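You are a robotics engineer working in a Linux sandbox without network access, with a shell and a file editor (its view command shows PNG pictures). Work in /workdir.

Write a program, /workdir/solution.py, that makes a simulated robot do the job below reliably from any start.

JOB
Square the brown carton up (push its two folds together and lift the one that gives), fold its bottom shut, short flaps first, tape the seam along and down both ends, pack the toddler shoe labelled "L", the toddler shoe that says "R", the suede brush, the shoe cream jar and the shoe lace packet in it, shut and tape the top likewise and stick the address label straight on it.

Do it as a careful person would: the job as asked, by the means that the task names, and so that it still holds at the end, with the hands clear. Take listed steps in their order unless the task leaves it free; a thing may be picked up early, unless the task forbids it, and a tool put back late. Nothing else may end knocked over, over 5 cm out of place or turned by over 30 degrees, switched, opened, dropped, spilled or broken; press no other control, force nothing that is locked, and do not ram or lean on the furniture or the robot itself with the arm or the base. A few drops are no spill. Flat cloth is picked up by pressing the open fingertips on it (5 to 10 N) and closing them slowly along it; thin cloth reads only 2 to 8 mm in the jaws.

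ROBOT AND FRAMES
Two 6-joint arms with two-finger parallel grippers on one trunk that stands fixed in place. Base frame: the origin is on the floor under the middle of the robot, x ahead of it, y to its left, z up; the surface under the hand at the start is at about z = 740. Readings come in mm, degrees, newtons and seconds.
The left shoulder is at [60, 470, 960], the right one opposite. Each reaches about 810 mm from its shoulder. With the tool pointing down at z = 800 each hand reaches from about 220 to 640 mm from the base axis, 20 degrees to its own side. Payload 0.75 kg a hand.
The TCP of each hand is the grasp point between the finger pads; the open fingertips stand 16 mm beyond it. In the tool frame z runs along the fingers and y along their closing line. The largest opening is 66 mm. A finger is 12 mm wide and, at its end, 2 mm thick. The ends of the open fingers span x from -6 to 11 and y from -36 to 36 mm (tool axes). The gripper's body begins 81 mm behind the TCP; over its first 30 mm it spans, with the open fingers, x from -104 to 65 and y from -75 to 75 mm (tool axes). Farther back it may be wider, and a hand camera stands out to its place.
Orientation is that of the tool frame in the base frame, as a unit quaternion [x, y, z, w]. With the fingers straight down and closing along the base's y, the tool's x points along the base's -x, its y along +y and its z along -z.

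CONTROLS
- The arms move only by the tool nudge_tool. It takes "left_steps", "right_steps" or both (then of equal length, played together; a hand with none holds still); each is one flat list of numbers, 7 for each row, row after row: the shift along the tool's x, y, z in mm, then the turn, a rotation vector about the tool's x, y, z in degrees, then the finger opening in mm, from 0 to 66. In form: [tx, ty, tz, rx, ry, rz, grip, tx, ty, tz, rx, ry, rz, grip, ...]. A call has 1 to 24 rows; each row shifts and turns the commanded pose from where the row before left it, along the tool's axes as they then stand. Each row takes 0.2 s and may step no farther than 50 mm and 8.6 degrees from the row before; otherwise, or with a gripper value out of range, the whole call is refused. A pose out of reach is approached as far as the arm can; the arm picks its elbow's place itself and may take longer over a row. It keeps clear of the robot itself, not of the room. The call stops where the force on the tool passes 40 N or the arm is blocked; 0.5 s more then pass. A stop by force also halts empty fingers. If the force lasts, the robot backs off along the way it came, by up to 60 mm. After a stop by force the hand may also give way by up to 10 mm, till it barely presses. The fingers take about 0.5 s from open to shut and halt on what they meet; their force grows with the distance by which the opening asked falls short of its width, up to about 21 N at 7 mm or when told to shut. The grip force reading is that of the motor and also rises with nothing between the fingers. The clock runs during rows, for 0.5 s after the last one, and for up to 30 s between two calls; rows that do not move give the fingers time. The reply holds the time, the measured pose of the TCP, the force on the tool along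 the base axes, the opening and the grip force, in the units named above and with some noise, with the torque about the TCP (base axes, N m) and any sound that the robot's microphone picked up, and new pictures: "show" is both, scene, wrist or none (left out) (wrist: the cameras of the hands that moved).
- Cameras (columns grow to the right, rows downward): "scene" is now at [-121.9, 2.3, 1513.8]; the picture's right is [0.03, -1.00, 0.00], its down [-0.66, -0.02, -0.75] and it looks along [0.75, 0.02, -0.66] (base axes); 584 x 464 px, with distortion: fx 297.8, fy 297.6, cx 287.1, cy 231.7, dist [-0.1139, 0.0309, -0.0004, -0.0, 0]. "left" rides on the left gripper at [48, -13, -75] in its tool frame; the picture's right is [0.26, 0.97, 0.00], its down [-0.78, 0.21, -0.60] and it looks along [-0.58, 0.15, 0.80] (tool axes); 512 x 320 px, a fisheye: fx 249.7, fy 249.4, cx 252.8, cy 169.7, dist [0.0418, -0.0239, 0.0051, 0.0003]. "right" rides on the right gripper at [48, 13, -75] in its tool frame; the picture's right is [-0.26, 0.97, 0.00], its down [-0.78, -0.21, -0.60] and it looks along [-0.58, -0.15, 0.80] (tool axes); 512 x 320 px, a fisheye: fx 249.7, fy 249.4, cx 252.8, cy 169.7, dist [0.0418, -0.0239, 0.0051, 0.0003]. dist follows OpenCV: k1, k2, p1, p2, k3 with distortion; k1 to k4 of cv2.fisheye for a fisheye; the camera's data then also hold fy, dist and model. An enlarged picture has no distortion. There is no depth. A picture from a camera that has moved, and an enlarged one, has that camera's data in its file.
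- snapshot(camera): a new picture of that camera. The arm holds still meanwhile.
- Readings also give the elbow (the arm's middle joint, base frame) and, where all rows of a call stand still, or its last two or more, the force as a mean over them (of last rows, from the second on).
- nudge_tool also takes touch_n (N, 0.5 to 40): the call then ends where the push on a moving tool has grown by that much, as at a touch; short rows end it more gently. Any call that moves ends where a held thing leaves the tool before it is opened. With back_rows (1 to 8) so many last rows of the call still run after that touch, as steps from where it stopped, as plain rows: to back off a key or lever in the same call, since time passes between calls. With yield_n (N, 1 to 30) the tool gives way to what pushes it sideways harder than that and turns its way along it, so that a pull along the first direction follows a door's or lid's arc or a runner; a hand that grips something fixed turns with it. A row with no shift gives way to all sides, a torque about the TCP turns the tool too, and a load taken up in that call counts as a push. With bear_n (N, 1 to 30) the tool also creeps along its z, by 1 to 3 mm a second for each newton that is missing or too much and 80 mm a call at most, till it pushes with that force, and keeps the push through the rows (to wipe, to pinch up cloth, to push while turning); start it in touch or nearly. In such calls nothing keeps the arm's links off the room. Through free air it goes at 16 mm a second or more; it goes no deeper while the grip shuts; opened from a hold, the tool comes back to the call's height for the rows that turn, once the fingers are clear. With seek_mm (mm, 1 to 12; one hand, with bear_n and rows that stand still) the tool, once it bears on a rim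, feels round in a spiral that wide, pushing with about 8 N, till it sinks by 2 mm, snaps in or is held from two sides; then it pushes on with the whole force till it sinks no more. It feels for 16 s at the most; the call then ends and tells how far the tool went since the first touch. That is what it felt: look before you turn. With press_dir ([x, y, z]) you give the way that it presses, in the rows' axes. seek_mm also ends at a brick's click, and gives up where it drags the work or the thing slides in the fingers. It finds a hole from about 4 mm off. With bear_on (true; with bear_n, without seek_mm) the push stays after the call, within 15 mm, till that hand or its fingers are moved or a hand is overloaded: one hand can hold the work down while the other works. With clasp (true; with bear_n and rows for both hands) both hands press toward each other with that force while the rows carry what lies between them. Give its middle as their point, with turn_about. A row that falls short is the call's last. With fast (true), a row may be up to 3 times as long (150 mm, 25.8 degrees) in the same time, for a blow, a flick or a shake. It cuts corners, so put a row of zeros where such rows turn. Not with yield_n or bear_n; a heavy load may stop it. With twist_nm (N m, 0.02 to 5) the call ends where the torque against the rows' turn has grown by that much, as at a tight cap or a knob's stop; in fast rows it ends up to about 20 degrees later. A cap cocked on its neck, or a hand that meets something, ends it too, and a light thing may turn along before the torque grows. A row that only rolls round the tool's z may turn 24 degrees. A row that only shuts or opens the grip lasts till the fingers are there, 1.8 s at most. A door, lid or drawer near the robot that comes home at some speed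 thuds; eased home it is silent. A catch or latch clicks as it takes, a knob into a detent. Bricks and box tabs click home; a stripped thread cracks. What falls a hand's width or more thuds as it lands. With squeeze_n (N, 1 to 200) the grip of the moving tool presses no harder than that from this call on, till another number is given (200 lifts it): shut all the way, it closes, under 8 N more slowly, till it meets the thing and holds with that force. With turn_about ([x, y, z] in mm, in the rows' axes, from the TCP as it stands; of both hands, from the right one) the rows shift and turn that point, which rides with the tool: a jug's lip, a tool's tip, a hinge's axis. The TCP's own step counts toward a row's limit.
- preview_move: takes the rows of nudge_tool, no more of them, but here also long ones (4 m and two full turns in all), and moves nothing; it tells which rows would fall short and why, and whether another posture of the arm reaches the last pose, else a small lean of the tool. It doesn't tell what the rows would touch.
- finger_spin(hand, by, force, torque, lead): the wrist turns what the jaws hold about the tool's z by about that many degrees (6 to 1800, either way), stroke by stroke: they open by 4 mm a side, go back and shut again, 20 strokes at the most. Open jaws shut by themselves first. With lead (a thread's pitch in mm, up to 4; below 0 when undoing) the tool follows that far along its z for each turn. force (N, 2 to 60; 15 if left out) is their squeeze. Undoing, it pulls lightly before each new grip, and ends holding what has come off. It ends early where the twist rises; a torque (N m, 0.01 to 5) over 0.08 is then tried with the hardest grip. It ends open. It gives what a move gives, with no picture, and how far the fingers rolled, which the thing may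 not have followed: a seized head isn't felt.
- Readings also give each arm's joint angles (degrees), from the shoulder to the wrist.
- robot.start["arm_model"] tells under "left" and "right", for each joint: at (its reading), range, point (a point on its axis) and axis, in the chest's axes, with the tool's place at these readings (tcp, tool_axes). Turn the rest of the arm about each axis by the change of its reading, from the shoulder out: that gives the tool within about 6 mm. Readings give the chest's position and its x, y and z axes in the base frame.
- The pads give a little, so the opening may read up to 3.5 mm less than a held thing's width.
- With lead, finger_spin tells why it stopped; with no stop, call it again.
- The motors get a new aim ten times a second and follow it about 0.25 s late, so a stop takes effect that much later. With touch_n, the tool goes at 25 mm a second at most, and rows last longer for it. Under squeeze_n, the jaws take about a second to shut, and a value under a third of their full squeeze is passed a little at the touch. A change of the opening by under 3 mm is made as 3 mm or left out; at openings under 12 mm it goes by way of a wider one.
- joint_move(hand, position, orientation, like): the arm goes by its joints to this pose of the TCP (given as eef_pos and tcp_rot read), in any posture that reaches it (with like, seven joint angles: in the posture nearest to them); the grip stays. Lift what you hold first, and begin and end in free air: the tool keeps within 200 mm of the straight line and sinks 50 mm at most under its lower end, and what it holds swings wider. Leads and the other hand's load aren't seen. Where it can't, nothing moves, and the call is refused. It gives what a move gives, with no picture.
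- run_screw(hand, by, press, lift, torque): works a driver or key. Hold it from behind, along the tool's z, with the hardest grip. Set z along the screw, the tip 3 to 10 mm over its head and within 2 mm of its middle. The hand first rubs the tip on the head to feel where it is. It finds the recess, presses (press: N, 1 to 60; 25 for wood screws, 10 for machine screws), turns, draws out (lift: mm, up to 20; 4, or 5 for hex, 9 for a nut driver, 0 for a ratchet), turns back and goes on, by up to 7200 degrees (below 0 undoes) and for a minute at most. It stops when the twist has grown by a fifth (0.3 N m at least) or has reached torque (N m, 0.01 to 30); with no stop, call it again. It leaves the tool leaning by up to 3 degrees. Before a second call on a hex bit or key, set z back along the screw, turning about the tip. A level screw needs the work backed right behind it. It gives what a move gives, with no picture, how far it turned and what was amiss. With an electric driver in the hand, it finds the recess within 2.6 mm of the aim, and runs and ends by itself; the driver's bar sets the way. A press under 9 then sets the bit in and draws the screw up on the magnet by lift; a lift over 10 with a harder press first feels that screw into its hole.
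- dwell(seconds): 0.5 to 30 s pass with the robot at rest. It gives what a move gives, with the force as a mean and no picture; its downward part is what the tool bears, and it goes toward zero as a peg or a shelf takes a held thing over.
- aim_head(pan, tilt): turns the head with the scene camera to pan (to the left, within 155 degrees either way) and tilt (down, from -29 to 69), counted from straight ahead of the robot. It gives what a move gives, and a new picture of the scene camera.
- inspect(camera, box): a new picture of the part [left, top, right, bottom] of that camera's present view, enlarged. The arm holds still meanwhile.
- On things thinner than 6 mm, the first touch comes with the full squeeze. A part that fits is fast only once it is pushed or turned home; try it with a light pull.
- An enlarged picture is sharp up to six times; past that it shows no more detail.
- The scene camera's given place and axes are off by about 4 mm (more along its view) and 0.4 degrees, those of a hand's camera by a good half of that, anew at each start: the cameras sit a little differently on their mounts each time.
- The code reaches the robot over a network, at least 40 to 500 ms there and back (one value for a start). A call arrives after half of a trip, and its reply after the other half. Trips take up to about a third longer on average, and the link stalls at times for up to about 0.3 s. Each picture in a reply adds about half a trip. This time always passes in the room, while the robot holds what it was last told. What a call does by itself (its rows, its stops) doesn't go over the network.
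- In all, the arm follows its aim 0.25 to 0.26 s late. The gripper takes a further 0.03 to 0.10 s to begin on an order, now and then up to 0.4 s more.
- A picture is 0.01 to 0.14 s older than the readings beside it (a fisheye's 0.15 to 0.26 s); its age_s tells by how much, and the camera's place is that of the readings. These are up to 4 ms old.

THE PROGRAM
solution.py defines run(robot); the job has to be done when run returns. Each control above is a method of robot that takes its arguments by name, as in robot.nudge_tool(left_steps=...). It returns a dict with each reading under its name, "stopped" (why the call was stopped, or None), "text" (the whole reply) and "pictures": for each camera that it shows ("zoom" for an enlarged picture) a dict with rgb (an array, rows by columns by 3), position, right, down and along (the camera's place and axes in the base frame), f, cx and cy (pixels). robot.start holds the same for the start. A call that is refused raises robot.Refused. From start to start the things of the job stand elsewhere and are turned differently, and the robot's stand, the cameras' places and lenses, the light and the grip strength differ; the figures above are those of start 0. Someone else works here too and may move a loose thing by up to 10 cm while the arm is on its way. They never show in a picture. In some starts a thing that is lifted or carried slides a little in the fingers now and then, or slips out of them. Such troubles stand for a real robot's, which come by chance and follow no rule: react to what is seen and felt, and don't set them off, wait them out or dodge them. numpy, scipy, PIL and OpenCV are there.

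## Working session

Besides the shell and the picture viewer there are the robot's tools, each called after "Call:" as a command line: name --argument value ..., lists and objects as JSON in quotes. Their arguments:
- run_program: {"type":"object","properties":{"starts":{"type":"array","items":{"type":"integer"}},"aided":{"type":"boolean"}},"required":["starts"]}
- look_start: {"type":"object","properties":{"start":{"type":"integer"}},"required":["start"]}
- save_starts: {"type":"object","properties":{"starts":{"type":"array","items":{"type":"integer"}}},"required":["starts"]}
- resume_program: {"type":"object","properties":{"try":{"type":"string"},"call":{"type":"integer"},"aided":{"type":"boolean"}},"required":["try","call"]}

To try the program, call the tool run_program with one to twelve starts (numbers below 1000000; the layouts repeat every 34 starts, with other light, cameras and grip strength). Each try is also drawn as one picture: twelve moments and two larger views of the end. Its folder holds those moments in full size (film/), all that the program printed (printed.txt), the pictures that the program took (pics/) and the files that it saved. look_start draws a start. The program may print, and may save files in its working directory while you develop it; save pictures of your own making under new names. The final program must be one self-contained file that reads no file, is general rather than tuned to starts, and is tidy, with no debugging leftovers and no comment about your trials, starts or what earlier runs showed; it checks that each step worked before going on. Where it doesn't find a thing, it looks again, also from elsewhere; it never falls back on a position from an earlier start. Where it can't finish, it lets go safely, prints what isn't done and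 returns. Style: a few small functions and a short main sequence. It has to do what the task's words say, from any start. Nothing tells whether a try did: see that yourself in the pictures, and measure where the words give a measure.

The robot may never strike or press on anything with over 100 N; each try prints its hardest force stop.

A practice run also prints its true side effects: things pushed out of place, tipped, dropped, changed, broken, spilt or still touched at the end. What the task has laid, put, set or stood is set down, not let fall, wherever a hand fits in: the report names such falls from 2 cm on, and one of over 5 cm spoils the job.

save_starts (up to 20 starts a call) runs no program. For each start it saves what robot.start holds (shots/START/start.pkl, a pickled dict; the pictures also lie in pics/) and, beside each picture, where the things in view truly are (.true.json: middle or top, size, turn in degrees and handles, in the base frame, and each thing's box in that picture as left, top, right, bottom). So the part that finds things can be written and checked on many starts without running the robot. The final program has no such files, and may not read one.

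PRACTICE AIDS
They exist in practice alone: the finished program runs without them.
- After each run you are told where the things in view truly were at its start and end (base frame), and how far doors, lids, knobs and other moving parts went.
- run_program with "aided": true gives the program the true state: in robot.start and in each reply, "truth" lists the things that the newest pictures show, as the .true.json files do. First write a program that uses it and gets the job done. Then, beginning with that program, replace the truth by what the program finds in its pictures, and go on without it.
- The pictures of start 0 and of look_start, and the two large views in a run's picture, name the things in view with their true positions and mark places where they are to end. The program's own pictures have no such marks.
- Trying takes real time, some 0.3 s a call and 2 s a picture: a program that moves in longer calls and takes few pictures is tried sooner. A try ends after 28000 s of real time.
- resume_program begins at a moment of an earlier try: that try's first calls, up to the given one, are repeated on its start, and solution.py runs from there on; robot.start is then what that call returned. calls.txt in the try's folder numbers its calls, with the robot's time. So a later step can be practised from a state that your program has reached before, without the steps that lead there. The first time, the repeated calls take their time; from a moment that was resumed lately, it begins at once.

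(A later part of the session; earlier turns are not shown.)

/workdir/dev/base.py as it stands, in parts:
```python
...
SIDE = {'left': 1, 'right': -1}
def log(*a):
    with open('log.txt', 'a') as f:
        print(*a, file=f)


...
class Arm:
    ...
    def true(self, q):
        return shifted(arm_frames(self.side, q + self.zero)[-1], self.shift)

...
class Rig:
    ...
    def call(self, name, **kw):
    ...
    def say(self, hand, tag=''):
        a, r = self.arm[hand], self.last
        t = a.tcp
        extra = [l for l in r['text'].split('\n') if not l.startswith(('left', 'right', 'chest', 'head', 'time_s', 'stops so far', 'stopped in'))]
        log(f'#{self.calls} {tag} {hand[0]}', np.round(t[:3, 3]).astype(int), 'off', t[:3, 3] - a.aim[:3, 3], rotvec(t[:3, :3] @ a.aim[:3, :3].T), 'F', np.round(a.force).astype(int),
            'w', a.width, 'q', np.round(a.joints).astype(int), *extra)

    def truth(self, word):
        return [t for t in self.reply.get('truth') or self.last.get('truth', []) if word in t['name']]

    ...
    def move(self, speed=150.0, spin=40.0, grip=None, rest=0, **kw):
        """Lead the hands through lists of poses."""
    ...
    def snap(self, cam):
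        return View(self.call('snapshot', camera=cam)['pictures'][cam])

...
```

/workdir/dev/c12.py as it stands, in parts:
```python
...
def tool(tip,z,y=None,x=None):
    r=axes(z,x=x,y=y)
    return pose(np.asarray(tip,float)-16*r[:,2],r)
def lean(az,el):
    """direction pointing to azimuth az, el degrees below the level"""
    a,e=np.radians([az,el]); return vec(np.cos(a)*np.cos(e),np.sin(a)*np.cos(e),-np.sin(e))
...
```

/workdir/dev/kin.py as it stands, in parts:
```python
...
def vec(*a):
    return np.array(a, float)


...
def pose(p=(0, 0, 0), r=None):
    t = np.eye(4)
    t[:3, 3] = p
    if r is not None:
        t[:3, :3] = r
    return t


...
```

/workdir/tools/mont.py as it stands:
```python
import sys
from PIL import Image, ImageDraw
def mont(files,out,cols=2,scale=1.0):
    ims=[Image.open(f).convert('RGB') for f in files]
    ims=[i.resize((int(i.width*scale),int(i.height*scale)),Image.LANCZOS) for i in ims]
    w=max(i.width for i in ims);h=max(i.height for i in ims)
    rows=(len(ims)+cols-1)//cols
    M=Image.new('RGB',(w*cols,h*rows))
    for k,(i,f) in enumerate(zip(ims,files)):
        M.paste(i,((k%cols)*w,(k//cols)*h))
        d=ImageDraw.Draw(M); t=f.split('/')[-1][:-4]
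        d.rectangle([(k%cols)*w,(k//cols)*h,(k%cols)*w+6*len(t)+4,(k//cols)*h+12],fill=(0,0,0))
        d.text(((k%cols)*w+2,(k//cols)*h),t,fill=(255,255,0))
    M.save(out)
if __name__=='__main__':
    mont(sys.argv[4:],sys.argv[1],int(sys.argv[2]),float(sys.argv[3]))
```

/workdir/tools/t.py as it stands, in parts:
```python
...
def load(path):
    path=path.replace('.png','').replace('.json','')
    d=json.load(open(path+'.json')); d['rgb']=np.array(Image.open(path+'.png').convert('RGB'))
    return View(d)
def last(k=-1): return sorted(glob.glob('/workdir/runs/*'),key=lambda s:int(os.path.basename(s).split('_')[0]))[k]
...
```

```bash
cd /workdir; cat tools/b.py tools/dry.py tools/col.py tools/l.sh tools/tr.py tools/t.py; cat /tmp/r4.py; cat dev/e5.py dev/e6.py dev/e16.py; ls; ls tries 2>/dev/null | tail -5
```

```text
"""b.py exp.py [run mark]: build solution.py from the dev parts"""
import sys,pickle,glob,os,io
parts=['dev/kin.py','dev/base.py']+[p for p in sys.argv[1].split(',')]
src='\n'.join(open('/workdir/'+p).read() for p in parts)
st=None
if len(sys.argv)>2:
    d=glob.glob('/workdir/runs/%03d_*'%int(sys.argv[2]))[0]
    S=pickle.load(open(d+'/states.pkl','rb')); st=S[sys.argv[3]]
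    class U(pickle.Unpickler):
        def find_class(s,m,n):
            try: return super().find_class(m,n)
            except Exception: return type(n,(),{})
    n=U(io.BytesIO(st)).load()['calls']; print(os.path.basename(d),'call',n)
open('/workdir/solution.py','w').write(src+'\nSTATE = %r\n'%st)
compile(src,'s','exec')
os.system('python3 /workdir/tools/dry.py '+(f'{sys.argv[2]} {n}' if st else ''))
"""dry.py [run call]: run solution.py on a purely kinematic robot (reach check)"""
import sys,os,runpy,tempfile,pickle,copy
sys.path.insert(0,'/workdir/tools')
from t import *
import col
class Fake:
    class Refused(Exception): pass
    def __init__(s,start):
        s.start=start; s.r=copy.deepcopy({k:v for k,v in start.items() if k!='pictures'}); s.pics=pickle.load(open('/workdir/shots/12/start.pkl','rb'))['pictures']
        s.T={h:pose(start[h+'_eef_pos'],Rot.from_quat(start[h+'_tcp_rot']).as_matrix()) for h in ('left','right')}
    def set(s,h,T,near=None):
        side=1 if h=='left' else -1
        near=np.delete(s.r[h+'_joint angles'] if near is None else near,2)
        qs=[near+(q-near+180)%360-180 for q in arm_postures(side,T)]
        s.T[h]=T
        if not qs: print('UNREACHABLE',h,T[:3,3]); return
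        q=min(qs,key=lambda q:abs(q-near).sum())
        if np.abs(q-near).max()>20: print('JUMP',h,near,q)
        s.r[h+'_joint angles']=list(np.insert(q,2,0)); s.r[h+'_eef_pos']=list(T[:3,3]); s.r[h+'_tcp_rot']=list(Rot.from_matrix(T[:3,:3]).as_quat())
    def out(s,**k):
        s.r['stopped']=None; s.r['text']=''
        return dict(copy.deepcopy(s.r),pictures=dict(s.pics,zoom=s.pics['scene']))
    def nudge_tool(s,**k):
        for h in ('left','right'):
            rows=np.reshape(k.get(h+'_steps',[]),(-1,7))
            for r in rows:
                assert np.linalg.norm(r[:3])<=50 and np.linalg.norm(r[3:6])<=8.6,('ROW',h,r)
                s.set(h,s.T[h]@pose(r[:3],from_rotvec(r[3:6]))); s.r[h+'_gripper_width']=r[6]
        s.r['time_s']+=0.5+0.2*max(len(k.get(h+'_steps',[])) for h in ('left','right'))/7
        return s.out()
    world={}
    def joint_move(s,hand,position,orientation,like):
        side=1 if hand=='left' else -1
        a,b=np.delete(s.r[hand+'_joint angles'],2),np.delete(like,2); worst={}
        B=dict(col.room(),**(col.carton(*s.world['carton']) if 'carton' in s.world else {}))
        o='left' if side<0 else 'right'
        B['other']=col.slab(s.T[o],vec(-105,-75,-225),vec(65,75,-60))
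        for u in np.linspace(0,1,15):
            T=arm_frames(side,a+u*(b-a))[-1]
            for d,n,k in col.near(T,s.r[hand+'_gripper_width'],B,30):
                if d<worst.get(k[:4],(99,))[0]: worst[k[:4]]=(d,n,round(u,1))
        if worst: print('SWEEP',hand,np.round(position),worst)
        s.set(hand,pose(position,Rot.from_quat(orientation).as_matrix()),like); s.r['time_s']+=3; return s.out()
    def __getattr__(s,n): return lambda **k: s.out()
ns=runpy.run_path('/workdir/solution.py')
if len(sys.argv)>2:
    start=[t for t in trace(int(sys.argv[1])) if t['n']==int(sys.argv[2])][0]['r']
else:
    start=pickle.load(open('/workdir/shots/%s/start.pkl'%(sys.argv[1] if len(sys.argv)>1 else 12),'rb'))
os.chdir(tempfile.mkdtemp())
try: ns['run'](Fake(start)); print('dry ok')
except Exception as e:
    import traceback; tb=traceback.extract_tb(e.__traceback__); print('DRY FAIL',repr(e),[ (f.lineno,f.line[:100]) for f in tb if 'solution' in f.filename][1:3])
L=open('log.txt').read()
print(L if os.environ.get('V') else ' '.join(l.strip() for l in L.split('\n') if 'room' in l))
"""gripper point cloud against boxes"""
import sys; sys.path.insert(0,'/workdir/tools')
from t import *
def _box(x,y,z,step=6):
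    g=[np.linspace(a,b,max(2,int((b-a)/step)+1)) for a,b in (x,y,z)]
    P=np.stack(np.meshgrid(*g,indexing='ij'),-1).reshape(-1,3)
    m=np.zeros(len(P),bool)
    for i,(a,b) in enumerate((x,y,z)): m|=(P[:,i]==a)|(P[:,i]==b)
    return P[m]
_C={}
def gripper(w):
    w=round(w)
    if w in _C: return _C[w]
    f=[]
    for z in np.arange(4,-82,-4.):
        s=min((16-z)/81,1)
        for sy in (1,-1):
            for x in np.linspace(-1,1,5)*(6+16*s):
                for y in (w/2+7*s*0,w/2+2+26*s): f.append((x,sy*y,z))
    _C[w]=dict(finger=np.array(f),rail=_box((-22,22),(-75,75),(-108,-81)),cam=_box((20,65),(-26,26),(-100,-70)),d405=_box((-105,-20),(-23,23),(-150,-98)),motor=_box((-28,28),(-32,32),(-225,-108),10))
    return _C[w]
def slab(T,lo,hi): 
    lo,hi=np.minimum(lo,hi),np.maximum(lo,hi); return (T@pose((lo+hi)/2),(hi-lo)/2)
def carton(C,up=None,down=None):
    """boxes of a square carton; up/down: dict of flap angles by '+x','-x','+y','-y'"""
    B={}
    for n,az,d,half,ln,hz in (('+x',0,85,117.5,86.4,50.5),('+y',90,120,82,82.5,47),('-x',180,85,117.5,86.4,50.5),('-y',270,120,82,82.5,47)):
        W=C@pose(r=turn(UP,az))@pose((d,0,0))
        B['wall'+n]=slab(W,vec(0,-half-2.5,-50.5),vec(3.5,half+2.5,50.5))
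        for s,A,tag in ((1,up,'up'),(-1,down,'dn')):
            a=(A or {}).get(n,0)
            if a is None: continue
            B[tag+n]=slab(W@pose((0,0,s*hz),turn((0,1,0),-s*a)),vec(0,-half,0),vec(3.5,half,s*ln))
    return B
def room(): return dict(table=slab(pose(),vec(245,-600,700),vec(930,560,740)),stand=slab(pose(),vec(-300,-620,700),vec(195,620,833)))
def dist(P,box):
    q=np.abs(at(inv(box[0]),P))-box[1]
    return float((np.linalg.norm(np.maximum(q,0),axis=1)+np.minimum(q.max(1),0)).min())
def near(T,w,B,lim=15):
    out=[]
    for n,P in gripper(w).items():
        P=at(T,P)
        for b,box in B.items():
            d=dist(P,box)
            if d<lim: out.append((round(d),n,b))
    return sorted(out)
def point(tip, az, el, roll=0):
    r = turn(UP, az) @ turn((0, 1, 0), el - 90) @ axes(-UP, x=(-1, 0, 0)) @ turn(UP, roll)
    return pose(np.asarray(tip, float) - 16 * r[:, 2], r)
#!/bin/bash
# l.sh [cols scale pattern]: log and montage of the last run
cd /workdir; d=$(ls -d runs/* | sort -t/ -k2 -n | tail -1); echo $d; date +%T; cut -c1-260 $d/log.txt 2>/dev/null
rm -f v/a.png
if [ -n "$1" ]; then python3 tools/mont.py v/a.png $1 $2 $(ls $d/pics/*${3}.png | grep -v /000_) 2>/dev/null; fi
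import sys; sys.path.insert(0,'/workdir/tools')
from t import *
n,a,b=map(int,sys.argv[1:4]); w=sys.argv[4:] or ['back wall']
for t in trace(n):
    if a<=t['n']<=b and 'time_s' in t['r']:
        print(t['n'],t['name'][:6],t['r']['time_s'],*[(h[0],np.round(t['arm'][h]['tcp'][:3,3]).astype(int).tolist()) for h in t['arm']],[ (x['name'][-16:],[int(c) for c in x.get('centre',x.get('top'))],x.get('now',x.get('yaw'))) for x in t['r'].get('truth',[]) if any(k in x['name'] for k in w)])
import sys,json,pickle,glob,os
sys.path.insert(0,'/workdir/dev')
from kin import *
from PIL import Image
np.set_printoptions(precision=1,suppress=True,linewidth=160)
def load(path):
    path=path.replace('.png','').replace('.json','')
    d=json.load(open(path+'.json')); d['rgb']=np.array(Image.open(path+'.png').convert('RGB'))
    return View(d)
def last(k=-1): return sorted(glob.glob('/workdir/runs/*'),key=lambda s:int(os.path.basename(s).split('_')[0]))[k]
def save(a,n='a'): Image.fromarray(a).save(f'/workdir/v/{n}.png')
class _U(pickle.Unpickler):
    def find_class(s,m,n):
        try: return super().find_class(m,n)
        except Exception: return type(n,(),{})
def run_dir(n): return glob.glob('/workdir/runs/%03d_*'%n)[0]
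def trace(n): return _U(open(run_dir(n)+'/trace.pkl','rb')).load()
def pic(n,k): return load(glob.glob(run_dir(n)+'/pics/%03d_*.png'%k)[0])
def grid(im,xs,ys,step=20,col=(0,255,255)):
    im=im.copy(); ov=im.copy()
    for i,x in enumerate(xs):
        if abs(x/step-round(x/step))<1e-6: cv2.line(ov,(0,i),(im.shape[1],i),col,1); cv2.putText(im,str(int(round(x))),(0,i-2),0,0.35,(255,255,0))
    for j,y in enumerate(ys):
        if abs(y/step-round(y/step))<1e-6: cv2.line(ov,(j,0),(j,im.shape[0]),col,1); cv2.putText(im,str(int(round(y))),(j+2,10),0,0.35,(255,255,0))
    return cv2.addWeighted(im,0.75,ov,0.25,0)
import sys; sys.path.insert(0,'/workdir/tools')
from t import *
def tool(tip,z,y=None,x=None):
    r=axes(z,x=x,y=y); return pose(np.asarray(tip,float)-16*r[:,2],r)
def hand(p,t,phi,rho,flip,gx):
    f=np.radians(phi); x=-(np.cos(f)*UP+np.sin(f)*t); y=-(np.cos(f)*t-np.sin(f)*UP)
    G=pose(p,np.c_[x,y,np.cross(x,y)])@pose((-142,51.5,1))
    r=np.radians(rho)
    return G@tool(vec(gx,-15,0)+12*vec(np.cos(r),0,-np.sin(r)),(np.cos(r),0,-np.sin(r)),y=(0,flip,0))
AZ=[75,90,105,120,135,150,165,180,255,270,285,300,315,330]
for top in (930,848):
 for c in ((380,-60),(420,0)):
  print(top,c)
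  for rho,gx in ((-90,-50),(-70,-50),(-50,-60),(-35,-80),(22,-55),(50,-50),(70,-50),(90,-50)):
    row=[]
    for az in AZ:
        t=vec(np.cos(np.radians(az)),np.sin(np.radians(az)),0); C=vec(*c,top)
        keys=[(-140,-45,8),(-135,5,12),(-110,11,25),(0,11,35),(110,11,35),(135,0,55),(135,-45,55)]
        best=-99
        for flip in (1,-1):
            p=path_postures(-1,[hand(C+s*t+h*UP,t,phi,rho,flip,gx) for s,h,phi in keys])
            if p: best=max(best,p[0][0])
        row.append('  .' if best<-50 else '%3d'%best)
    print('   rho %5.1f'%rho,*row)
print('            ',*['%3d'%a for a in AZ])
def gunrel(g,tag=''):
    t=g.truth('tape gun')
    log('  gun',tag,[(x['centre'],x['yaw'],x['tilt'],x['foot_top_z'],at(inv(g.R.tcp),x['centre'])) for x in t], 'M',g.last['right_wrist_torque'])
def gun_pose(G,tilt):
    """gun frame (origin on the table plane) tipped up about its front end"""
    piv=pose((152,0,0))
    return G@piv@pose(r=turn((0,1,0),tilt))@inv(piv)
def hand_on(Gp,rel):
    return Gp@tool(vec(-62,-15,26),lean(0,rel),y=(0,1,0))
def main(g):
    begin(g)
    G=pose((455,-298,740),turn(UP,5))
    T=hand_on(G,65)
    g.move(right=shifted(T,UP*70),grip=40); g.move(right=T,speed=80,rest=1); g.settle('right'); g.say('right')
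    g.mark('pre')
    g.jaws('right',0,rest=3); g.say('right'); gunrel(g)
    g.move(right=[hand_on(gun_pose(G,35*s),65*(1-s)) for s in np.linspace(0,1,9)],speed=80,spin=25,rest=2); g.say('right'); gunrel(g)
    g.snap('right'); g.zoom(g.R.tcp[:3,3]+vec(40,0,0),200)
    g.move(right=[hand_on(gun_pose(G,a),0) for a in np.linspace(35,68,7)],speed=80,spin=25,rest=2); g.say('right'); gunrel(g)
    T=g.R.aim
    g.move(right=pose(vec(420,-300,1060),turn(UP,5)@DOWN),speed=80,spin=25,rest=2); g.say('right'); gunrel(g)
    g.snap('right'); g.zoom(g.R.tcp[:3,3]+vec(0,0,-40),200)
    g.mark('up')
    for phi in (30,60,80,0,-30,-60,0):
        g.move(right=pose(vec(400,-250,1060),turn((1,0,0),phi)@DOWN),spin=25,rest=2); g.say('right',phi); gunrel(g)
    g.mark('up2')
def gunrel(g,tag=''):
    t=g.truth('tape gun')
    log('  gun',tag,[(x['centre'],x['yaw'],x['tilt'],at(inv(g.R.tcp),x['centre'])) for x in t], 'M',g.last['right_wrist_torque'], [t['name'] for t in g.truth('tape') if 'gun' not in t['name']])
RHO=21.5
GUN=pose((-27.5,17.3,74.3),axes((-np.cos(np.radians(RHO)),0,-np.sin(np.radians(RHO))),y=(0,1,0)))
ROLLER=GUN@pose((142,-51.5,-1))
def roller(p,phi):
    return pose(p,turn((1,0,0),phi)@axes((1,0,0),y=(0,1,0)))@inv(ROLLER)
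def main(g):
    K=pose((383,-62,876))
    def F(s,a,r=55):
        a=np.radians(a); d=vec(0,-s*np.sin(a),np.cos(a)); n=vec(0,s*np.cos(a),np.sin(a))
        el=np.interp(np.degrees(a),[0,90,140],[45,70,80])
        return K@tool(vec(0,s*122,47)+r*d+4*n,lean(-90*s,el),x=(0,-s,1))
    for h,s in SIDE.items():
        go(g,h,[shifted(F(s,-25),vec(0,s*120,80))]+[F(s,a) for a in range(-20,141,20)])
    def one(h,A,**k): g.move(**{h:[F(SIDE[h],a) for a in A]},speed=80,**k)
    g.move(left=F(1,-25),right=F(-1,35),grip=0); g.settle('left','right')
    for A in (range(40,91,10),[100],[110]):
        one('right',A,rest=2); g.say('right'); g.tell('carton')
    one('left',range(-20,91,10),rest=2); g.say('left'); g.tell('carton')
    for A in ([100],[110]):
        one('left',A,rest=2); g.say('left'); g.tell('carton')
    g.mark('shorts')
    g.zoom(vec(383,-62,920),200)
    one('left',range(100,19,-10),rest=4); g.tell('carton')
    one('right',range(100,19,-10),rest=4); g.tell('carton')
    g.call('dwell',seconds=5); g.tell('carton')
    g.zoom(vec(383,-62,920),200)
dev
pics
runs
shots
solution.py
start0
tools
v
```

View /workdir/start0/pics/000_scene.png

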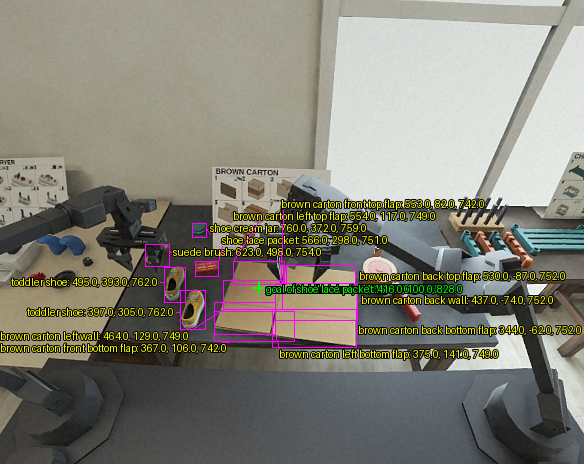

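```bash
cd /workdir; ls runs | head -40; ls v; python3 -c "
import json
d=json.load(open('shots/12/pics/000_scene.true.json'))
for t in (d if isinstance(d,list) else d.get('things',d)): print(t)
" | cut -c1-420
```

```text
002_start1
004_start7
005_start7
006_start7
007_start10
007_start12
007_start13
008_start12
009_start12
010_start12
011_start12
012_start12
013_start12
014_start12
015_start12
016_start12
017_start12
018_start12
019_start12
020_start12
021_start12
022_start12
023_start12
024_start12
025_start12
026_start12
027_start12
028_start12
029_start12
030_start12
031_start12
a.png
cal1.pkl
{'name': 'brown carton', 'centre': [441.0, 100.0, 742.0], 'size': [240.0, 101.0, 4.0], 'yaw': -90.0, 'tilt': 0, 'foot_top_z': [740.0, 743.0]}
{'name': 'toddler shoe', 'centre': [371.0, 385.0, 762.0], 'size': [130.0, 56.0, 44.0], 'yaw': 0.0, 'tilt': 0, 'foot_top_z': [740.0, 784.0], 'box': [134, 282, 165, 327]}
{'name': 'brown carton inside', 'top': [396.0, 100.0, 828.0], 'size': [228.0, 158.0], 'yaw': -90.0}
{'name': 'toddler shoe', 'centre': [669.0, 396.0, 762.0], 'size': [130.0, 56.0, 44.0], 'yaw': -71.0, 'tilt': 0, 'foot_top_z': [740.0, 784.0], 'box': [152, 216, 194, 237]}
{'name': 'suede brush', 'centre': [504.0, 267.0, 754.0], 'size': [95.0, 34.0, 28.0], 'yaw': -34.0, 'tilt': 0, 'foot_top_z': [740.0, 768.0], 'box': [186, 252, 216, 281]}
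{'name': 'shoe cream jar', 'centre': [558.0, 453.0, 759.0], 'size': [52.0, 52.0, 38.0], 'yaw': -73.0, 'tilt': 0, 'foot_top_z': [740.0, 778.0], 'box': [136, 240, 156, 260]}
{'name': 'shoe lace packet', 'centre': [606.0, 263.0, 751.0], 'size': [75.0, 40.0, 22.0], 'yaw': -88.0, 'tilt': 0, 'foot_top_z': [740.0, 762.0], 'box': [196, 235, 223, 249]}
{'name': 'address label', 'centre': [511.0, -450.0, 815.0], 'size': [76.0, 114.0, 0.0], 'yaw': -90.0, 'tilt': 0, 'foot_top_z': [814.0, 816.0], 'box': [435, 240, 473, 272]}
{'name': 'brown carton back bottom flap', 'centre': [347.0, -70.0, 752.0], 'handles': [[312.0, -109.0, 752.0]], 'moves': 'turns', 'axis': [0.0, -1.0, 0.0], 'pivot': [390.0, -70.0, 752.0], 'now': 0.0, 'shut_open': [90.0, 0.0], 'box': [273, 301, 368, 333]}
{'name': 'brown carton back wall', 'centre': [441.0, -70.0, 752.0], 'moves': 'turns', 'axis': [-1.0, 0.0, 0.0], 'pivot': [441.0, -190.0, 750.0], 'now': 178.0, 'shut_open': [90.0, 0.0], 'box': [273, 272, 365, 304]}
{'name': 'brown carton front bottom flap', 'centre': [347.0, 100.0, 742.0], 'handles': [[312.0, 139.0, 742.0]], 'moves': 'turns', 'axis': [0.0, 1.0, 0.0], 'pivot': [390.0, 100.0, 742.0], 'now': 0.0, 'shut_open': [90.0, 0.0], 'box': [206, 303, 299, 334]}
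{'name': 'brown carton back top flap', 'centre': [535.0, -70.0, 752.0], 'handles': [[570.0, -70.0, 752.0]], 'moves': 'turns', 'axis': [0.0, 1.0, 0.0], 'pivot': [492.0, -70.0, 752.0], 'now': 0.0, 'shut_open': [90.0, 0.0], 'box': [277, 250, 358, 274]}
{'name': 'brown carton left bottom flap', 'centre': [351.0, 135.0, 749.0], 'handles': [[316.0, 108.0, 750.0]], 'moves': 'turns', 'axis': [0.0, -1.0, 0.03], 'pivot': [394.0, 135.0, 749.0], 'now': 0.0, 'shut_open': [90.0, 0.0], 'box': [206, 299, 273, 329]}
{'name': 'brown carton left wall', 'centre': [441.0, 135.0, 749.0], 'moves': 'turns', 'axis': [-1.0, 0.0, 0.0], 'pivot': [441.0, 50.0, 750.0], 'now': 2.0, 'shut_open': [90.0, 0.0], 'box': [211, 273, 275, 301]}
{'name': 'red tape gun', 'centre': [455.0, -298.0, 769.0], 'size': [307.0, 125.0, 58.0], 'yaw': 5.0, 'tilt': 0, 'foot_top_z': [740.0, 798.0], 'handles': [[363.0, -323.0, 769.0]], 'box': [372, 234, 430, 333]}
{'name': 'brown carton front top flap', 'centre': [535.0, 100.0, 742.0], 'handles': [[570.0, 100.0, 742.0]], 'moves': 'turns', 'axis': [0.0, -1.0, 0.0], 'pivot': [492.0, 100.0, 742.0], 'now': 0.0, 'shut_open': [90.0, 0.0], 'box': [275, 252, 278, 272]}
```

```bash
cd /workdir; ls runs/002_start1 runs/002_start1/pics runs/004_start7/pics runs/005_start7/pics | head -80; cat dev/e1.py | head -30; cat dev/x1.py
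```

```text
runs/002_start1:
pics

runs/002_start1/pics:
000_left.json
000_left.png
000_right.json
000_right.png
000_scene.json
000_scene.png

runs/004_start7/pics:
000_left.json
000_left.png
000_right.json
000_right.png
000_scene.json
000_scene.png
004_scene.json
004_scene.png
005_zoom.json
005_zoom.png
006_zoom.json
006_zoom.png
007_zoom.json
007_zoom.png
008_zoom.json
008_zoom.png
009_zoom.json
009_zoom.png
010_zoom.json
010_zoom.png
011_zoom.json
011_zoom.png
012_zoom.json
012_zoom.png

runs/005_start7/pics:
000_left.json
000_left.png
000_right.json
000_right.png
000_scene.json
000_scene.png
015_right.json
015_right.png
016_zoom.json
016_zoom.png
019_zoom.json
019_zoom.png
021_right.json
021_right.png
022_zoom.json
022_zoom.png
025_right.json
025_right.png
026_zoom.json
026_zoom.png
028_right.json
028_right.png
031_right.json
031_right.png
import numpy as np, json, time
from scipy.spatial.transform import Rotation as R
np.set_printoptions(precision=1,suppress=True)
def frame(z,x):
    z=np.array(z,float);z/=np.linalg.norm(z);x=np.array(x,float);x=x-z*(x@z);x/=np.linalg.norm(x)
    return R.from_matrix(np.c_[x,np.cross(z,x),z])
def look(robot,hand,target,cam,up=(-1,0,0)):
    s=1 if hand=='right' else -1
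    al=np.array([-0.58,-0.15*s,0.80]);c=np.array([48,13*s,-75.])
    A=frame(al,[1,0,0]);B=frame(np.array(target,float)-cam,up)
    Rt=B*A.inv();p=np.array(cam)-Rt.apply(c)
    try:
        r=robot.joint_move(hand=hand,position=p.tolist(),orientation=Rt.as_quat().tolist())
    except robot.Refused as e:
        print('refused',e);return
    print(p,np.array(r[hand+'_eef_pos']),r[hand+'_joint angles'])
    r=robot.snapshot(camera=hand)
    return r
def run(robot):
    t=time.time()
    r=robot.preview_move(right_steps=[0,0,0,0,0,0,66]);print(r['text']);print(r.keys())
    r=robot.preview_move(right_steps=[-500,0,0,0,0,0,66]);print(r['text'])
    for k in range(3):
        r=robot.nudge_tool(right_steps=[0,0,0,0,0,0,66]);print(r['time_s'],r['right_eef_pos'],r['right_contact_force'])
    for k in range(3):
        r=robot.nudge_tool(right_steps=[0,-40,0,0,0,0,66]*3);print(r['time_s'],r['right_eef_pos'],r['right_tcp_rot'],r['right_contact_force'])
    print(r['text'])
    for k in range(3):
        r=robot.nudge_tool(right_steps=[0,0,0,0,0,0,66]);print(r['time_s'],r['right_eef_pos'],r['right_contact_force'])
    print(time.time()-t)
def fine(g):
    log('    ',' '.join(f"{''.join(w[0] for w in t['name'].split()[2:])}{'K' if 'back' in t['name'] else ''}={t['now']}" if 'now' in t else f"{t.get('centre')} y{t['yaw']} t{t.get('tilt')}" for t in sorted(g.truth('carton'),key=lambda t:t['name']) if 'inside' not in t['name']))
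def main(g):
    F = flat_frame(447, 102, -1)
    C = F @ pose((0, 0, 88.5), axes((-1, 0, 0), x=UP))
    def P(a):
        return pose(flap_tip(C, 270, a, 60, 5)[:3, 3], F[:3, :3]) @ point((0, 0, 0), np.interp(a, [0, 95], [70, 50]), 24)
    arc = [P(a) for a in range(-15, 96, 11)]
    away = C[:3, 1] * -50
    g.move(right=shifted(g.R.aim, away)); go(g, 'right', [shifted(arc[0], away + UP * 30)] + arc)
    g.move(right=arc[0], show='both'); g.settle('right'); g.say('right'); fine(g)
    g.zoom(vec(345,-20,760),40)
    for a in (0,8,16,24,32,45):
        g.move(right=P(a), speed=30, rest=1, show='both'); g.say('right',a); fine(g)
        if a in (16,32): g.zoom(vec(345,-10,760),40)
```

```bash
cd /workdir; python3 tools/mont.py v/a.png 3 0.8 runs/004_start7/pics/00[5-9]_zoom.png runs/004_start7/pics/010_zoom.png; python3 -c "
from PIL import Image; print(Image.open('v/a.png').size)"
```

```text
(1401, 738)
```

View /workdir/v/a.png

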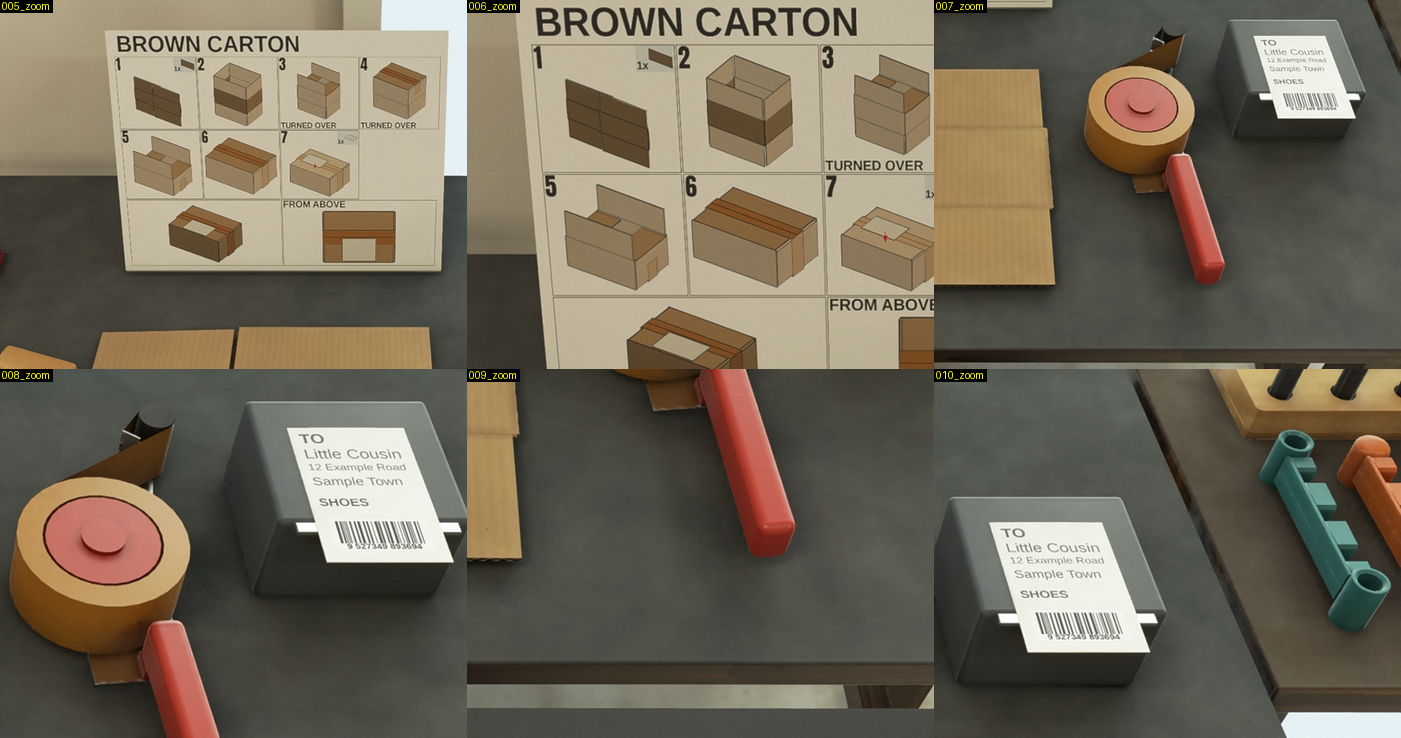

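```bash
cd /workdir; cat > dev/x2.py <<'E'
def flaps(g,tag=''):
    log('    ',tag,g.last['time_s'],' '.join(f"{t['name'][13:].replace(' flap','').replace(' ','_')}={t['now']}" if 'now' in t else f"{t.get('centre')} y{t['yaw']} t{t.get('tilt')}" for t in sorted(g.truth('carton'),key=lambda t:t['name']) if 'inside' not in t['name']))
def main(g):
    K=pose((383,-62,876))
    def F(s,a,r=55):
        r=np.interp(a,[110,140],[55,45])
        a=np.radians(a); d=vec(0,-s*np.sin(a),np.cos(a)); n=vec(0,s*np.cos(a),np.sin(a))
        el=np.interp(np.degrees(a),[0,90,140],[45,70,74])
        return K@tool(vec(0,s*122,47)+r*d+4*n,lean(-90*s,el),x=(0,-s,1))
    def one(h,A,**k): g.move(**{h:[F(SIDE[h],a) for a in A]},speed=80,show='scene',**k)
    one('left',range(100,39,-10),rest=2); flaps(g,'L free')
    g.call('dwell',seconds=20)
    one('right',range(100,39,-10),rest=2); flaps(g,'R free after 20s')
    for top in (120,130,140,150):
        one('left',range(50,top+1,10),rest=1); g.say('left'); flaps(g,top)
        one('left',range(top,39,-10),rest=2); flaps(g,'free')
    g.call('dwell',seconds=20); g.snap('scene'); flaps(g,'20s')
    one('right',range(50,121,10),rest=1); g.say('right'); flaps(g,120)
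    g.call('dwell',seconds=10)
    one('right',range(120,39,-10),rest=2); flaps(g,'free after 10s')
E
python3 tools/b.py dev/c12.py,dev/x2.py 26 shorts
```

```text
dry ok

026_start12 call 63
```

Call:
resume_program --try "026_start12" --call 63 --aided true

```text
start 12: the program ran to its end; ended at 211 s after 16 calls; force stops 0; side effects: none; picture: runs/032_start12/film.png
truly, at the start (base frame, mm): brown carton middle [441.0, 100.0, 742.0], turned -90.0 degrees; toddler shoe middle [371.0, 385.0, 762.0], turned 0.0 degrees; brown carton inside top [396.0, 100.0, 828.0], turned -90.0 degrees; toddler shoe middle [669.0, 396.0, 762.0], turned -71.0 degrees; suede brush middle [504.0, 267.0, 754.0], turned -34.0 degrees; shoe cream jar middle [558.0, 453.0, 759.0], turned -73.0 degrees; shoe lace packet middle [606.0, 263.0, 751.0], turned -88.0 degrees; address label middle [511.0, -450.0, 815.0], turned -90.0 degrees; brown carton back bottom flap middle [347.0, -70.0, 752.0], turned to 0.0 degrees (shut 90.0, open 0.0); brown carton back wall middle [441.0, -70.0, 752.0], turned to 178.0 degrees (shut 90.0, open 0.0); brown carton front bottom flap middle [347.0, 100.0, 742.0], turned to 0.0 degrees (shut 90.0, open 0.0); brown carton back top flap middle [535.0, -70.0, 752.0], turned to 0.0 degrees (shut 90.0, open 0.0); brown carton left bottom flap middle [351.0, 135.0, 749.0], turned to 0.0 degrees (shut 90.0, open 0.0); brown carton left wall middle [441.0, 135.0, 749.0], turned to 2.0 degrees (shut 90.0, open 0.0); red tape gun middle [455.0, -298.0, 769.0], turned 5.0 degrees; brown carton front top flap middle [535.0, 100.0, 742.0], turned to 0.0 degrees (shut 90.0, open 0.0)
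truly, at the end (base frame, mm): brown carton middle [279.0, -165.0, 876.0], turned -73.0 degrees; toddler shoe middle [371.0, 385.0, 762.0], turned 0.0 degrees; brown carton inside top [362.0, -139.0, 921.0], turned -73.0 degrees; toddler shoe middle [669.0, 396.0, 762.0], turned -71.0 degrees; suede brush middle [503.0, 280.0, 754.0], turned -23.0 degrees; shoe cream jar middle [558.0, 453.0, 759.0], turned -73.0 degrees; shoe lace packet middle [614.0, 265.0, 751.0], turned -77.0 degrees; address label middle [511.0, -450.0, 815.0], turned -90.0 degrees; brown carton right bottom flap middle [388.0, -218.0, 929.0], turned to 82.0 degrees (shut 90.0, open 0.0); brown carton back bottom flap middle [449.0, -120.0, 970.0], turned to -1.9 degrees (shut 90.0, open 0.0); brown carton left bottom flap middle [327.0, -26.0, 966.0], turned to -1.0 degrees (shut 90.0, open 0.0); brown carton front bottom flap middle [280.0, -165.0, 970.0], turned to 1.1 degrees (shut 90.0, open 0.0); brown carton back wall middle [447.0, -120.0, 876.0], turned to 92.4 degrees (shut 90.0, open 0.0); brown carton left wall middle [327.0, -26.0, 876.0], turned to 87.6 degrees (shut 90.0, open 0.0); brown carton right wall middle [399.0, -259.0, 876.0], turned to 87.6 degrees (shut 90.0, open 0.0); brown carton back top flap middle [446.0, -121.0, 783.0], turned to 1.6 degrees (shut 90.0, open 0.0)
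truly, parts that move: brown carton back bottom flap turns from 90 (shut) to 0 (open) degrees: 0 at the start, -2.2 to 0 on the way, -1.9 at the end; brown carton back wall turns from 90 (shut) to 0 (open) degrees: 178 at the start, 92.3 to 178 on the way, 92.4 at the end; brown carton front bottom flap turns from 90 (shut) to 0 (open) degrees: 0 at the start, 0 to 1.1 on the way, 1.1 at the end; brown carton back top flap turns from 90 (shut) to 0 (open) degrees: 0 at the start, 0 to 4.4 on the way, 1.6 at the end; brown carton left bottom flap turns from 90 (shut) to 0 (open) degrees: 0 at the start, -2.6 to 2.6 on the way, -1 at the end; brown carton left wall turns from 90 (shut) to 0 (open) degrees: 2 at the start, 2 to 87.7 on the way, 87.6 at the end; brown carton front top flap turns from 90 (shut) to 0 (open) degrees: 0 at the start, -0.1 to 0.5 on the way, 0.5 at the end; brown carton right bottom flap turns from 90 (shut) to 0 (open) degrees: 59.5 at the start, 59.5 to 109.3 on the way, 82 at the end
```

```bash
cd /workdir; tools/l.sh
```

```text
runs/032_start12
22:33:47
     L free 124.5 [280.0, -149.0, 877.0] y-76.0 t90 back_bottom=-2.1 back_top=2.5 back_wall=93.0 front_bottom=1.1 front_top=-0.1 left_bottom=1.5 left_wall=87.0 right_bottom=71.6
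     R free after 20s 148.0 [279.0, -150.0, 876.0] y-76.0 t90 back_bottom=-2.2 back_top=2.0 back_wall=93.0 front_bottom=1.1 left_bottom=1.4 left_top=0.0 left_wall=87.0 right_bottom=71.6
#67  l [383  14 918] off [-0.1 -3.9  2.5] [-0.6 -0.2 -0.1] F [ 6 -8 10] w 0.0 q [ 52  33  70  10  60 138]
     120 150.7 [279.0, -149.0, 877.0] y-76.0 t90 back_bottom=-2.2 back_top=1.8 back_wall=93.0 front_bottom=1.1 left_bottom=1.5 left_top=0.0 left_wall=87.0 right_bottom=71.6
     free 153.8 [279.0, -150.0, 876.0] y-76.0 t90 back_bottom=-2.2 back_top=1.8 back_wall=93.0 front_bottom=1.1 left_bottom=0.5 left_top=0.0 left_wall=87.0 right_bottom=71.6
#69  l [383  20 919] off [-0.3 -4.6  8.3] [-1.1 -0.6 -0. ] F [ 6 -8 10] w 0.0 q [ 52  32  72  10  59 138]
     130 156.6 [278.0, -147.0, 879.0] y-76.0 t90 back_bottom=-2.2 back_top=1.5 back_wall=93.0 front_bottom=1.1 left_bottom=0.9 left_top=0.0 left_wall=87.0 right_bottom=71.5
     free 159.9 [278.0, -149.0, 876.0] y-76.0 t90 back_bottom=-2.2 back_top=1.5 back_wall=93.0 front_bottom=1.1 left_bottom=0.2 left_top=0.0 left_wall=87.0 right_bottom=71.5
#71  l [384  29 918] off [ 1.1 -3.1 11.7] [-1.4 -1.  -0.2] F [ 5 -8 10] w 0.0 q [ 51  31  74  10  58 137]
     140 163.0 [277.0, -142.0, 882.0] y-77.0 t90 back_bottom=-2.2 back_top=2.1 back_wall=93.0 front_bottom=1.1 left_bottom=0.4 left_top=0.0 left_wall=87.0 right_bottom=71.5
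     free 166.5 [278.0, -149.0, 876.0] y-77.0 t90 back_bottom=-2.2 back_top=1.7 back_wall=93.0 front_bottom=1.1 left_bottom=-0.2 left_top=0.0 left_wall=87.0 right_bottom=71.4
#73  l [385  35 917] off [ 1.7 -3.4 15.2] [-1.7 -1.3 -0.4] F [ 5 -7 12] w 0.0 q [ 51  30  76  10  57 136]
     150 169.8 [279.0, -140.0, 883.0] y-77.0 t90 back_bottom=-2.2 back_top=3.1 back_wall=93.0 front_bottom=1.1 left_bottom=-2.6 left_top=0.0 left_wall=87.0 right_bottom=71.4
     free 173.4 [278.0, -148.0, 876.0] y-77.0 t90 back_bottom=-2.2 back_top=1.9 back_wall=93.0 front_bottom=1.1 left_bottom=-1.0 left_top=0.0 left_wall=87.0 right_bottom=71.4
     20s 194.3 [278.0, -148.0, 876.0] y-77.0 t90 back_bottom=-2.2 back_top=1.9 back_wall=93.0 front_bottom=1.1 left_bottom=-1.0 left_top=0.0 left_wall=87.0 right_bottom=71.4
#77  r [ 379 -140  911] off [-3.6  2.4 -5.1] [0.2 0.7 0.4] F [-1  4  6] w 0.0 q [ 39  18  97  20  56 120]
     120 197.2 [277.0, -163.0, 877.0] y-74.0 t90 back_bottom=-1.9 back_top=1.6 back_wall=92.5 front_bottom=1.1 front_top=0.5 left_bottom=-1.0 left_wall=87.5 right_bottom=80.5
     free after 10s 211.1 [279.0, -165.0, 876.0] y-73.0 t90 back_bottom=-1.9 back_top=1.6 back_wall=92.4 front_bottom=1.1 left_bottom=-1.0 left_top=0.0 left_wall=87.6 right_bottom=82.0
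== mark end call 79 t 211.1
```

```bash
cd /workdir; cut -c1-230 runs/031_start12/log.txt; ls runs/031_start12/pics | grep png | tr '\n' ' '
```

```text
#21  l [438 119 934] off [ 1.2 -5.7 22.2] [-2.4 -2.   0.1] F [-8  3 22] w 0.0 q [ 40  16  99  14  34 -29]
   room right [31, -25] from [ 45.  17. 106.  12.  17.  37.] to [ 44.  19. 136. -34. -44.  15.] end [ 60.  38. 104.  21. -29. -14.]
#25  r [328 -52 834] off [-1.9  0.8 -5.7] [-0.7  0.4 -0. ] F [ 2  3 -5] w 0.0 q [ 49  29 126 -23 -42  10]
#26  r [378  29 830] off [-10.5   0.5  -9.5] [-1.1  0.5  1.3] F [-7 -6  3] w 0.0 q [ 60  39 105  21 -28 -14]
    btf=0 bw=91 c [449, 103, 742] y-91 t0 c inside [404, 104, 828] y-91 tNone fbf=1 kbf=0 lw=89 rbf=80 rtf=-0 rw=89
    btf=0 bw=91 c [449, 103, 742] y-91 t0 c inside [404, 104, 828] y-91 tNone kbf=0 lbf=0 ltf=0 lw=89 rbf=40 rw=89
== mark locked call 27 t 52.8
   room left [26, -41] from [ 31. -11. 120.  16.  45. -37.] to [  80.    8.  152. -124.   79.   74.] end [ 43.  39.  46.  15.  75. -36.]
     [('back ', [448, 79, 913], 99.2), ('right', [445, -29, 827], 80.8), ('left ', [451, 214, 828], 80.8)]
#35  l [338  90 914] off [ 0.5 -0.6 -0.9] [0.4 0.  0.2] F [-1  4  5] w 40.0 q [  74   29  130 -133   72   75]
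#36  l [337  90 915] off [ 0.1 -0.6 -0.1] [-0.1 -0.   0.1] F [-1  2  3] w 2.9 q [  74   29  130 -133   72   75]
    btf=0 bw=98 c [453, 103, 744] y-91 t2 c inside [406, 104, 829] y-91 tNone fbf=1 kbf=-4 lbf=0 lw=82 rbf=40 rw=82
== mark pinch call 36 t 67.9
#37  l [ 469   31 1003] off [ 1.1  5.5 -3.9] [ 0.9  0.2 -0.1] F [-11  10  -4] w 2.6 q [ 44  37  48  12  72 -35]
    bw=100 c [305, 19, 877] y-78 t84 c inside [385, 35, 930] y-78 tNone fbf=1 kbf=-6 lbf=0 lw=80 rbf=40 rtf=-0 rw=80
     [('back ', [478, 25, 895], 99.9), ('right', [416, -97, 885], 80.1), ('left ', [367, 141, 887], 80.1)]
#38  l [470  31 984] off [2.7 5.6 5.8] [-0.2 -0.1  0.5] F [ 8 -5 14] w 2.9 q [ 44  36  54  12  66 -36]
    bw=97 c [298, 7, 876] y-78 t90 c inside [383, 25, 921] y-78 tNone fbf=1 kbf=-3 lbf=0 lw=83 rbf=40 rtf=-0 rw=83
     [('right', [410, -104, 876], 83.4), ('back ', [471, 23, 876], 96.6), ('left ', [360, 134, 876], 83.4)]
== mark stood call 38 t 75.0
   room right [41, 22] from [ 38.   3. 139. -49. -35.  31.] to [ 22.  12.  84.  42.  78. -87.] end [ 41.  28.  83.  28.  59. -73.]
#43 STOP stopped in row 23 (right hand): the force on the tool passed its limit at 40 N (the readin r [402 -51 973] off [ 4.  15.  57.3] [ 6.9 -2.3 -1. ] F [-3 -3  1] w 0.0 q [ 40  24  79  34  60 -75]
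#43  r [402 -51 973] off [0. 0. 0.] [0. 0. 0.] F [-3 -3  1] w 0.0 q [ 40  24  79  34  60 -75]
    bw=96 c [305, 17, 876] y-79 t90 c inside [390, 33, 921] y-79 tNone fbf=1 kbf=-6 lbf=0 lw=84 rbf=57 rtf=-0 rw=84
    btf=2 bw=93 c [309, 5, 876] y-78 t90 c inside [394, 23, 921] y-78 tNone fbf=1 kbf=-2 lbf=0 lw=87 rbf=65 rw=87
   room right [39, -5] from [ 32.  17.  73.  32.  80. -73.] to [ 59.  -9. 102.   0.  86. -11.] end [ 59.  -9. 102.   0.  86. -11.]
#48  l [399  98 985] off [ 8.3 10.7  6. ] [ 0.1 -0.5  1.7] F [ 0 -3  8] w 2.6 q [ 58  21  79 -27  68  75]
    btf=1 bw=94 c [425, -74, 876] y9 t90 c inside [411, 11, 921] y9 tNone fbf=1 kbf=-1 lbf=0 lw=86 rbf=53 rw=86
     [('back ', [409, 99, 876], 93.8), ('left ', [297, -7, 876], 86.2), ('right', [537, 32, 876], 86.2)]
   room right [42, 23] from [ 58.  -9. 102.   2.  87. -12.] to [ 91.  13.  84. -42.  80.  89.] end [ 71.  27.  84. -28.  59.  76.]
#54  r [309  -8 935] off [ 9.5  4.5 23.2] [ 2.  -2.9  0.6] F [ 3  4 25] w 0.0 q [ 70  25  83 -28  60  75]
    bw=83 c [466, -61, 876] y12 t90 c inside [448, 24, 921] y12 tNone fbf=-3 kbf=1 lbf=2 ltf=0 lw=97 rbf=41 rw=97
    btf=1 bw=94 c [437, -70, 876] y12 t90 c inside [419, 15, 921] y12 tNone fbf=-1 kbf=-0 lbf=2 lw=86 rbf=41 rw=86
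   room right [39, -5] from [ 78.  16.  74. -27.  81.  73.] to [ 61. -14. 107.   0.  86.  -9.] end [ 61. -14. 107.   0.  86.  -9.]
#59  l [456  95 987] off [ 8.8 15.1  8.3] [-0.2 -0.2  1.8] F [0 1 4] w 2.9 q [ 48  22  78 -13  54  26]
    btf=1 bw=97 c [369, -54, 876] y-27 t89 c inside [408, 23, 922] y-27 tNone fbf=-1 kbf=-3 lbf=1 lw=83 rbf=40 rw=83
     [('back ', [464, 92, 879], 96.6), ('right', [525, -36, 878], 83.4), ('left ', [308, 74, 878], 83.4)]
== mark end call 61 t 124.2
034_right.png 034_scene.png 056_right.png 056_scene.png 057_right.png 057_scene.png 058_zoom.png 068_right.png 068_scene.png 069_right.png 069_scene.png 070_right.png 070_scene.png 071_zoom.png 076_zoom.png 
```

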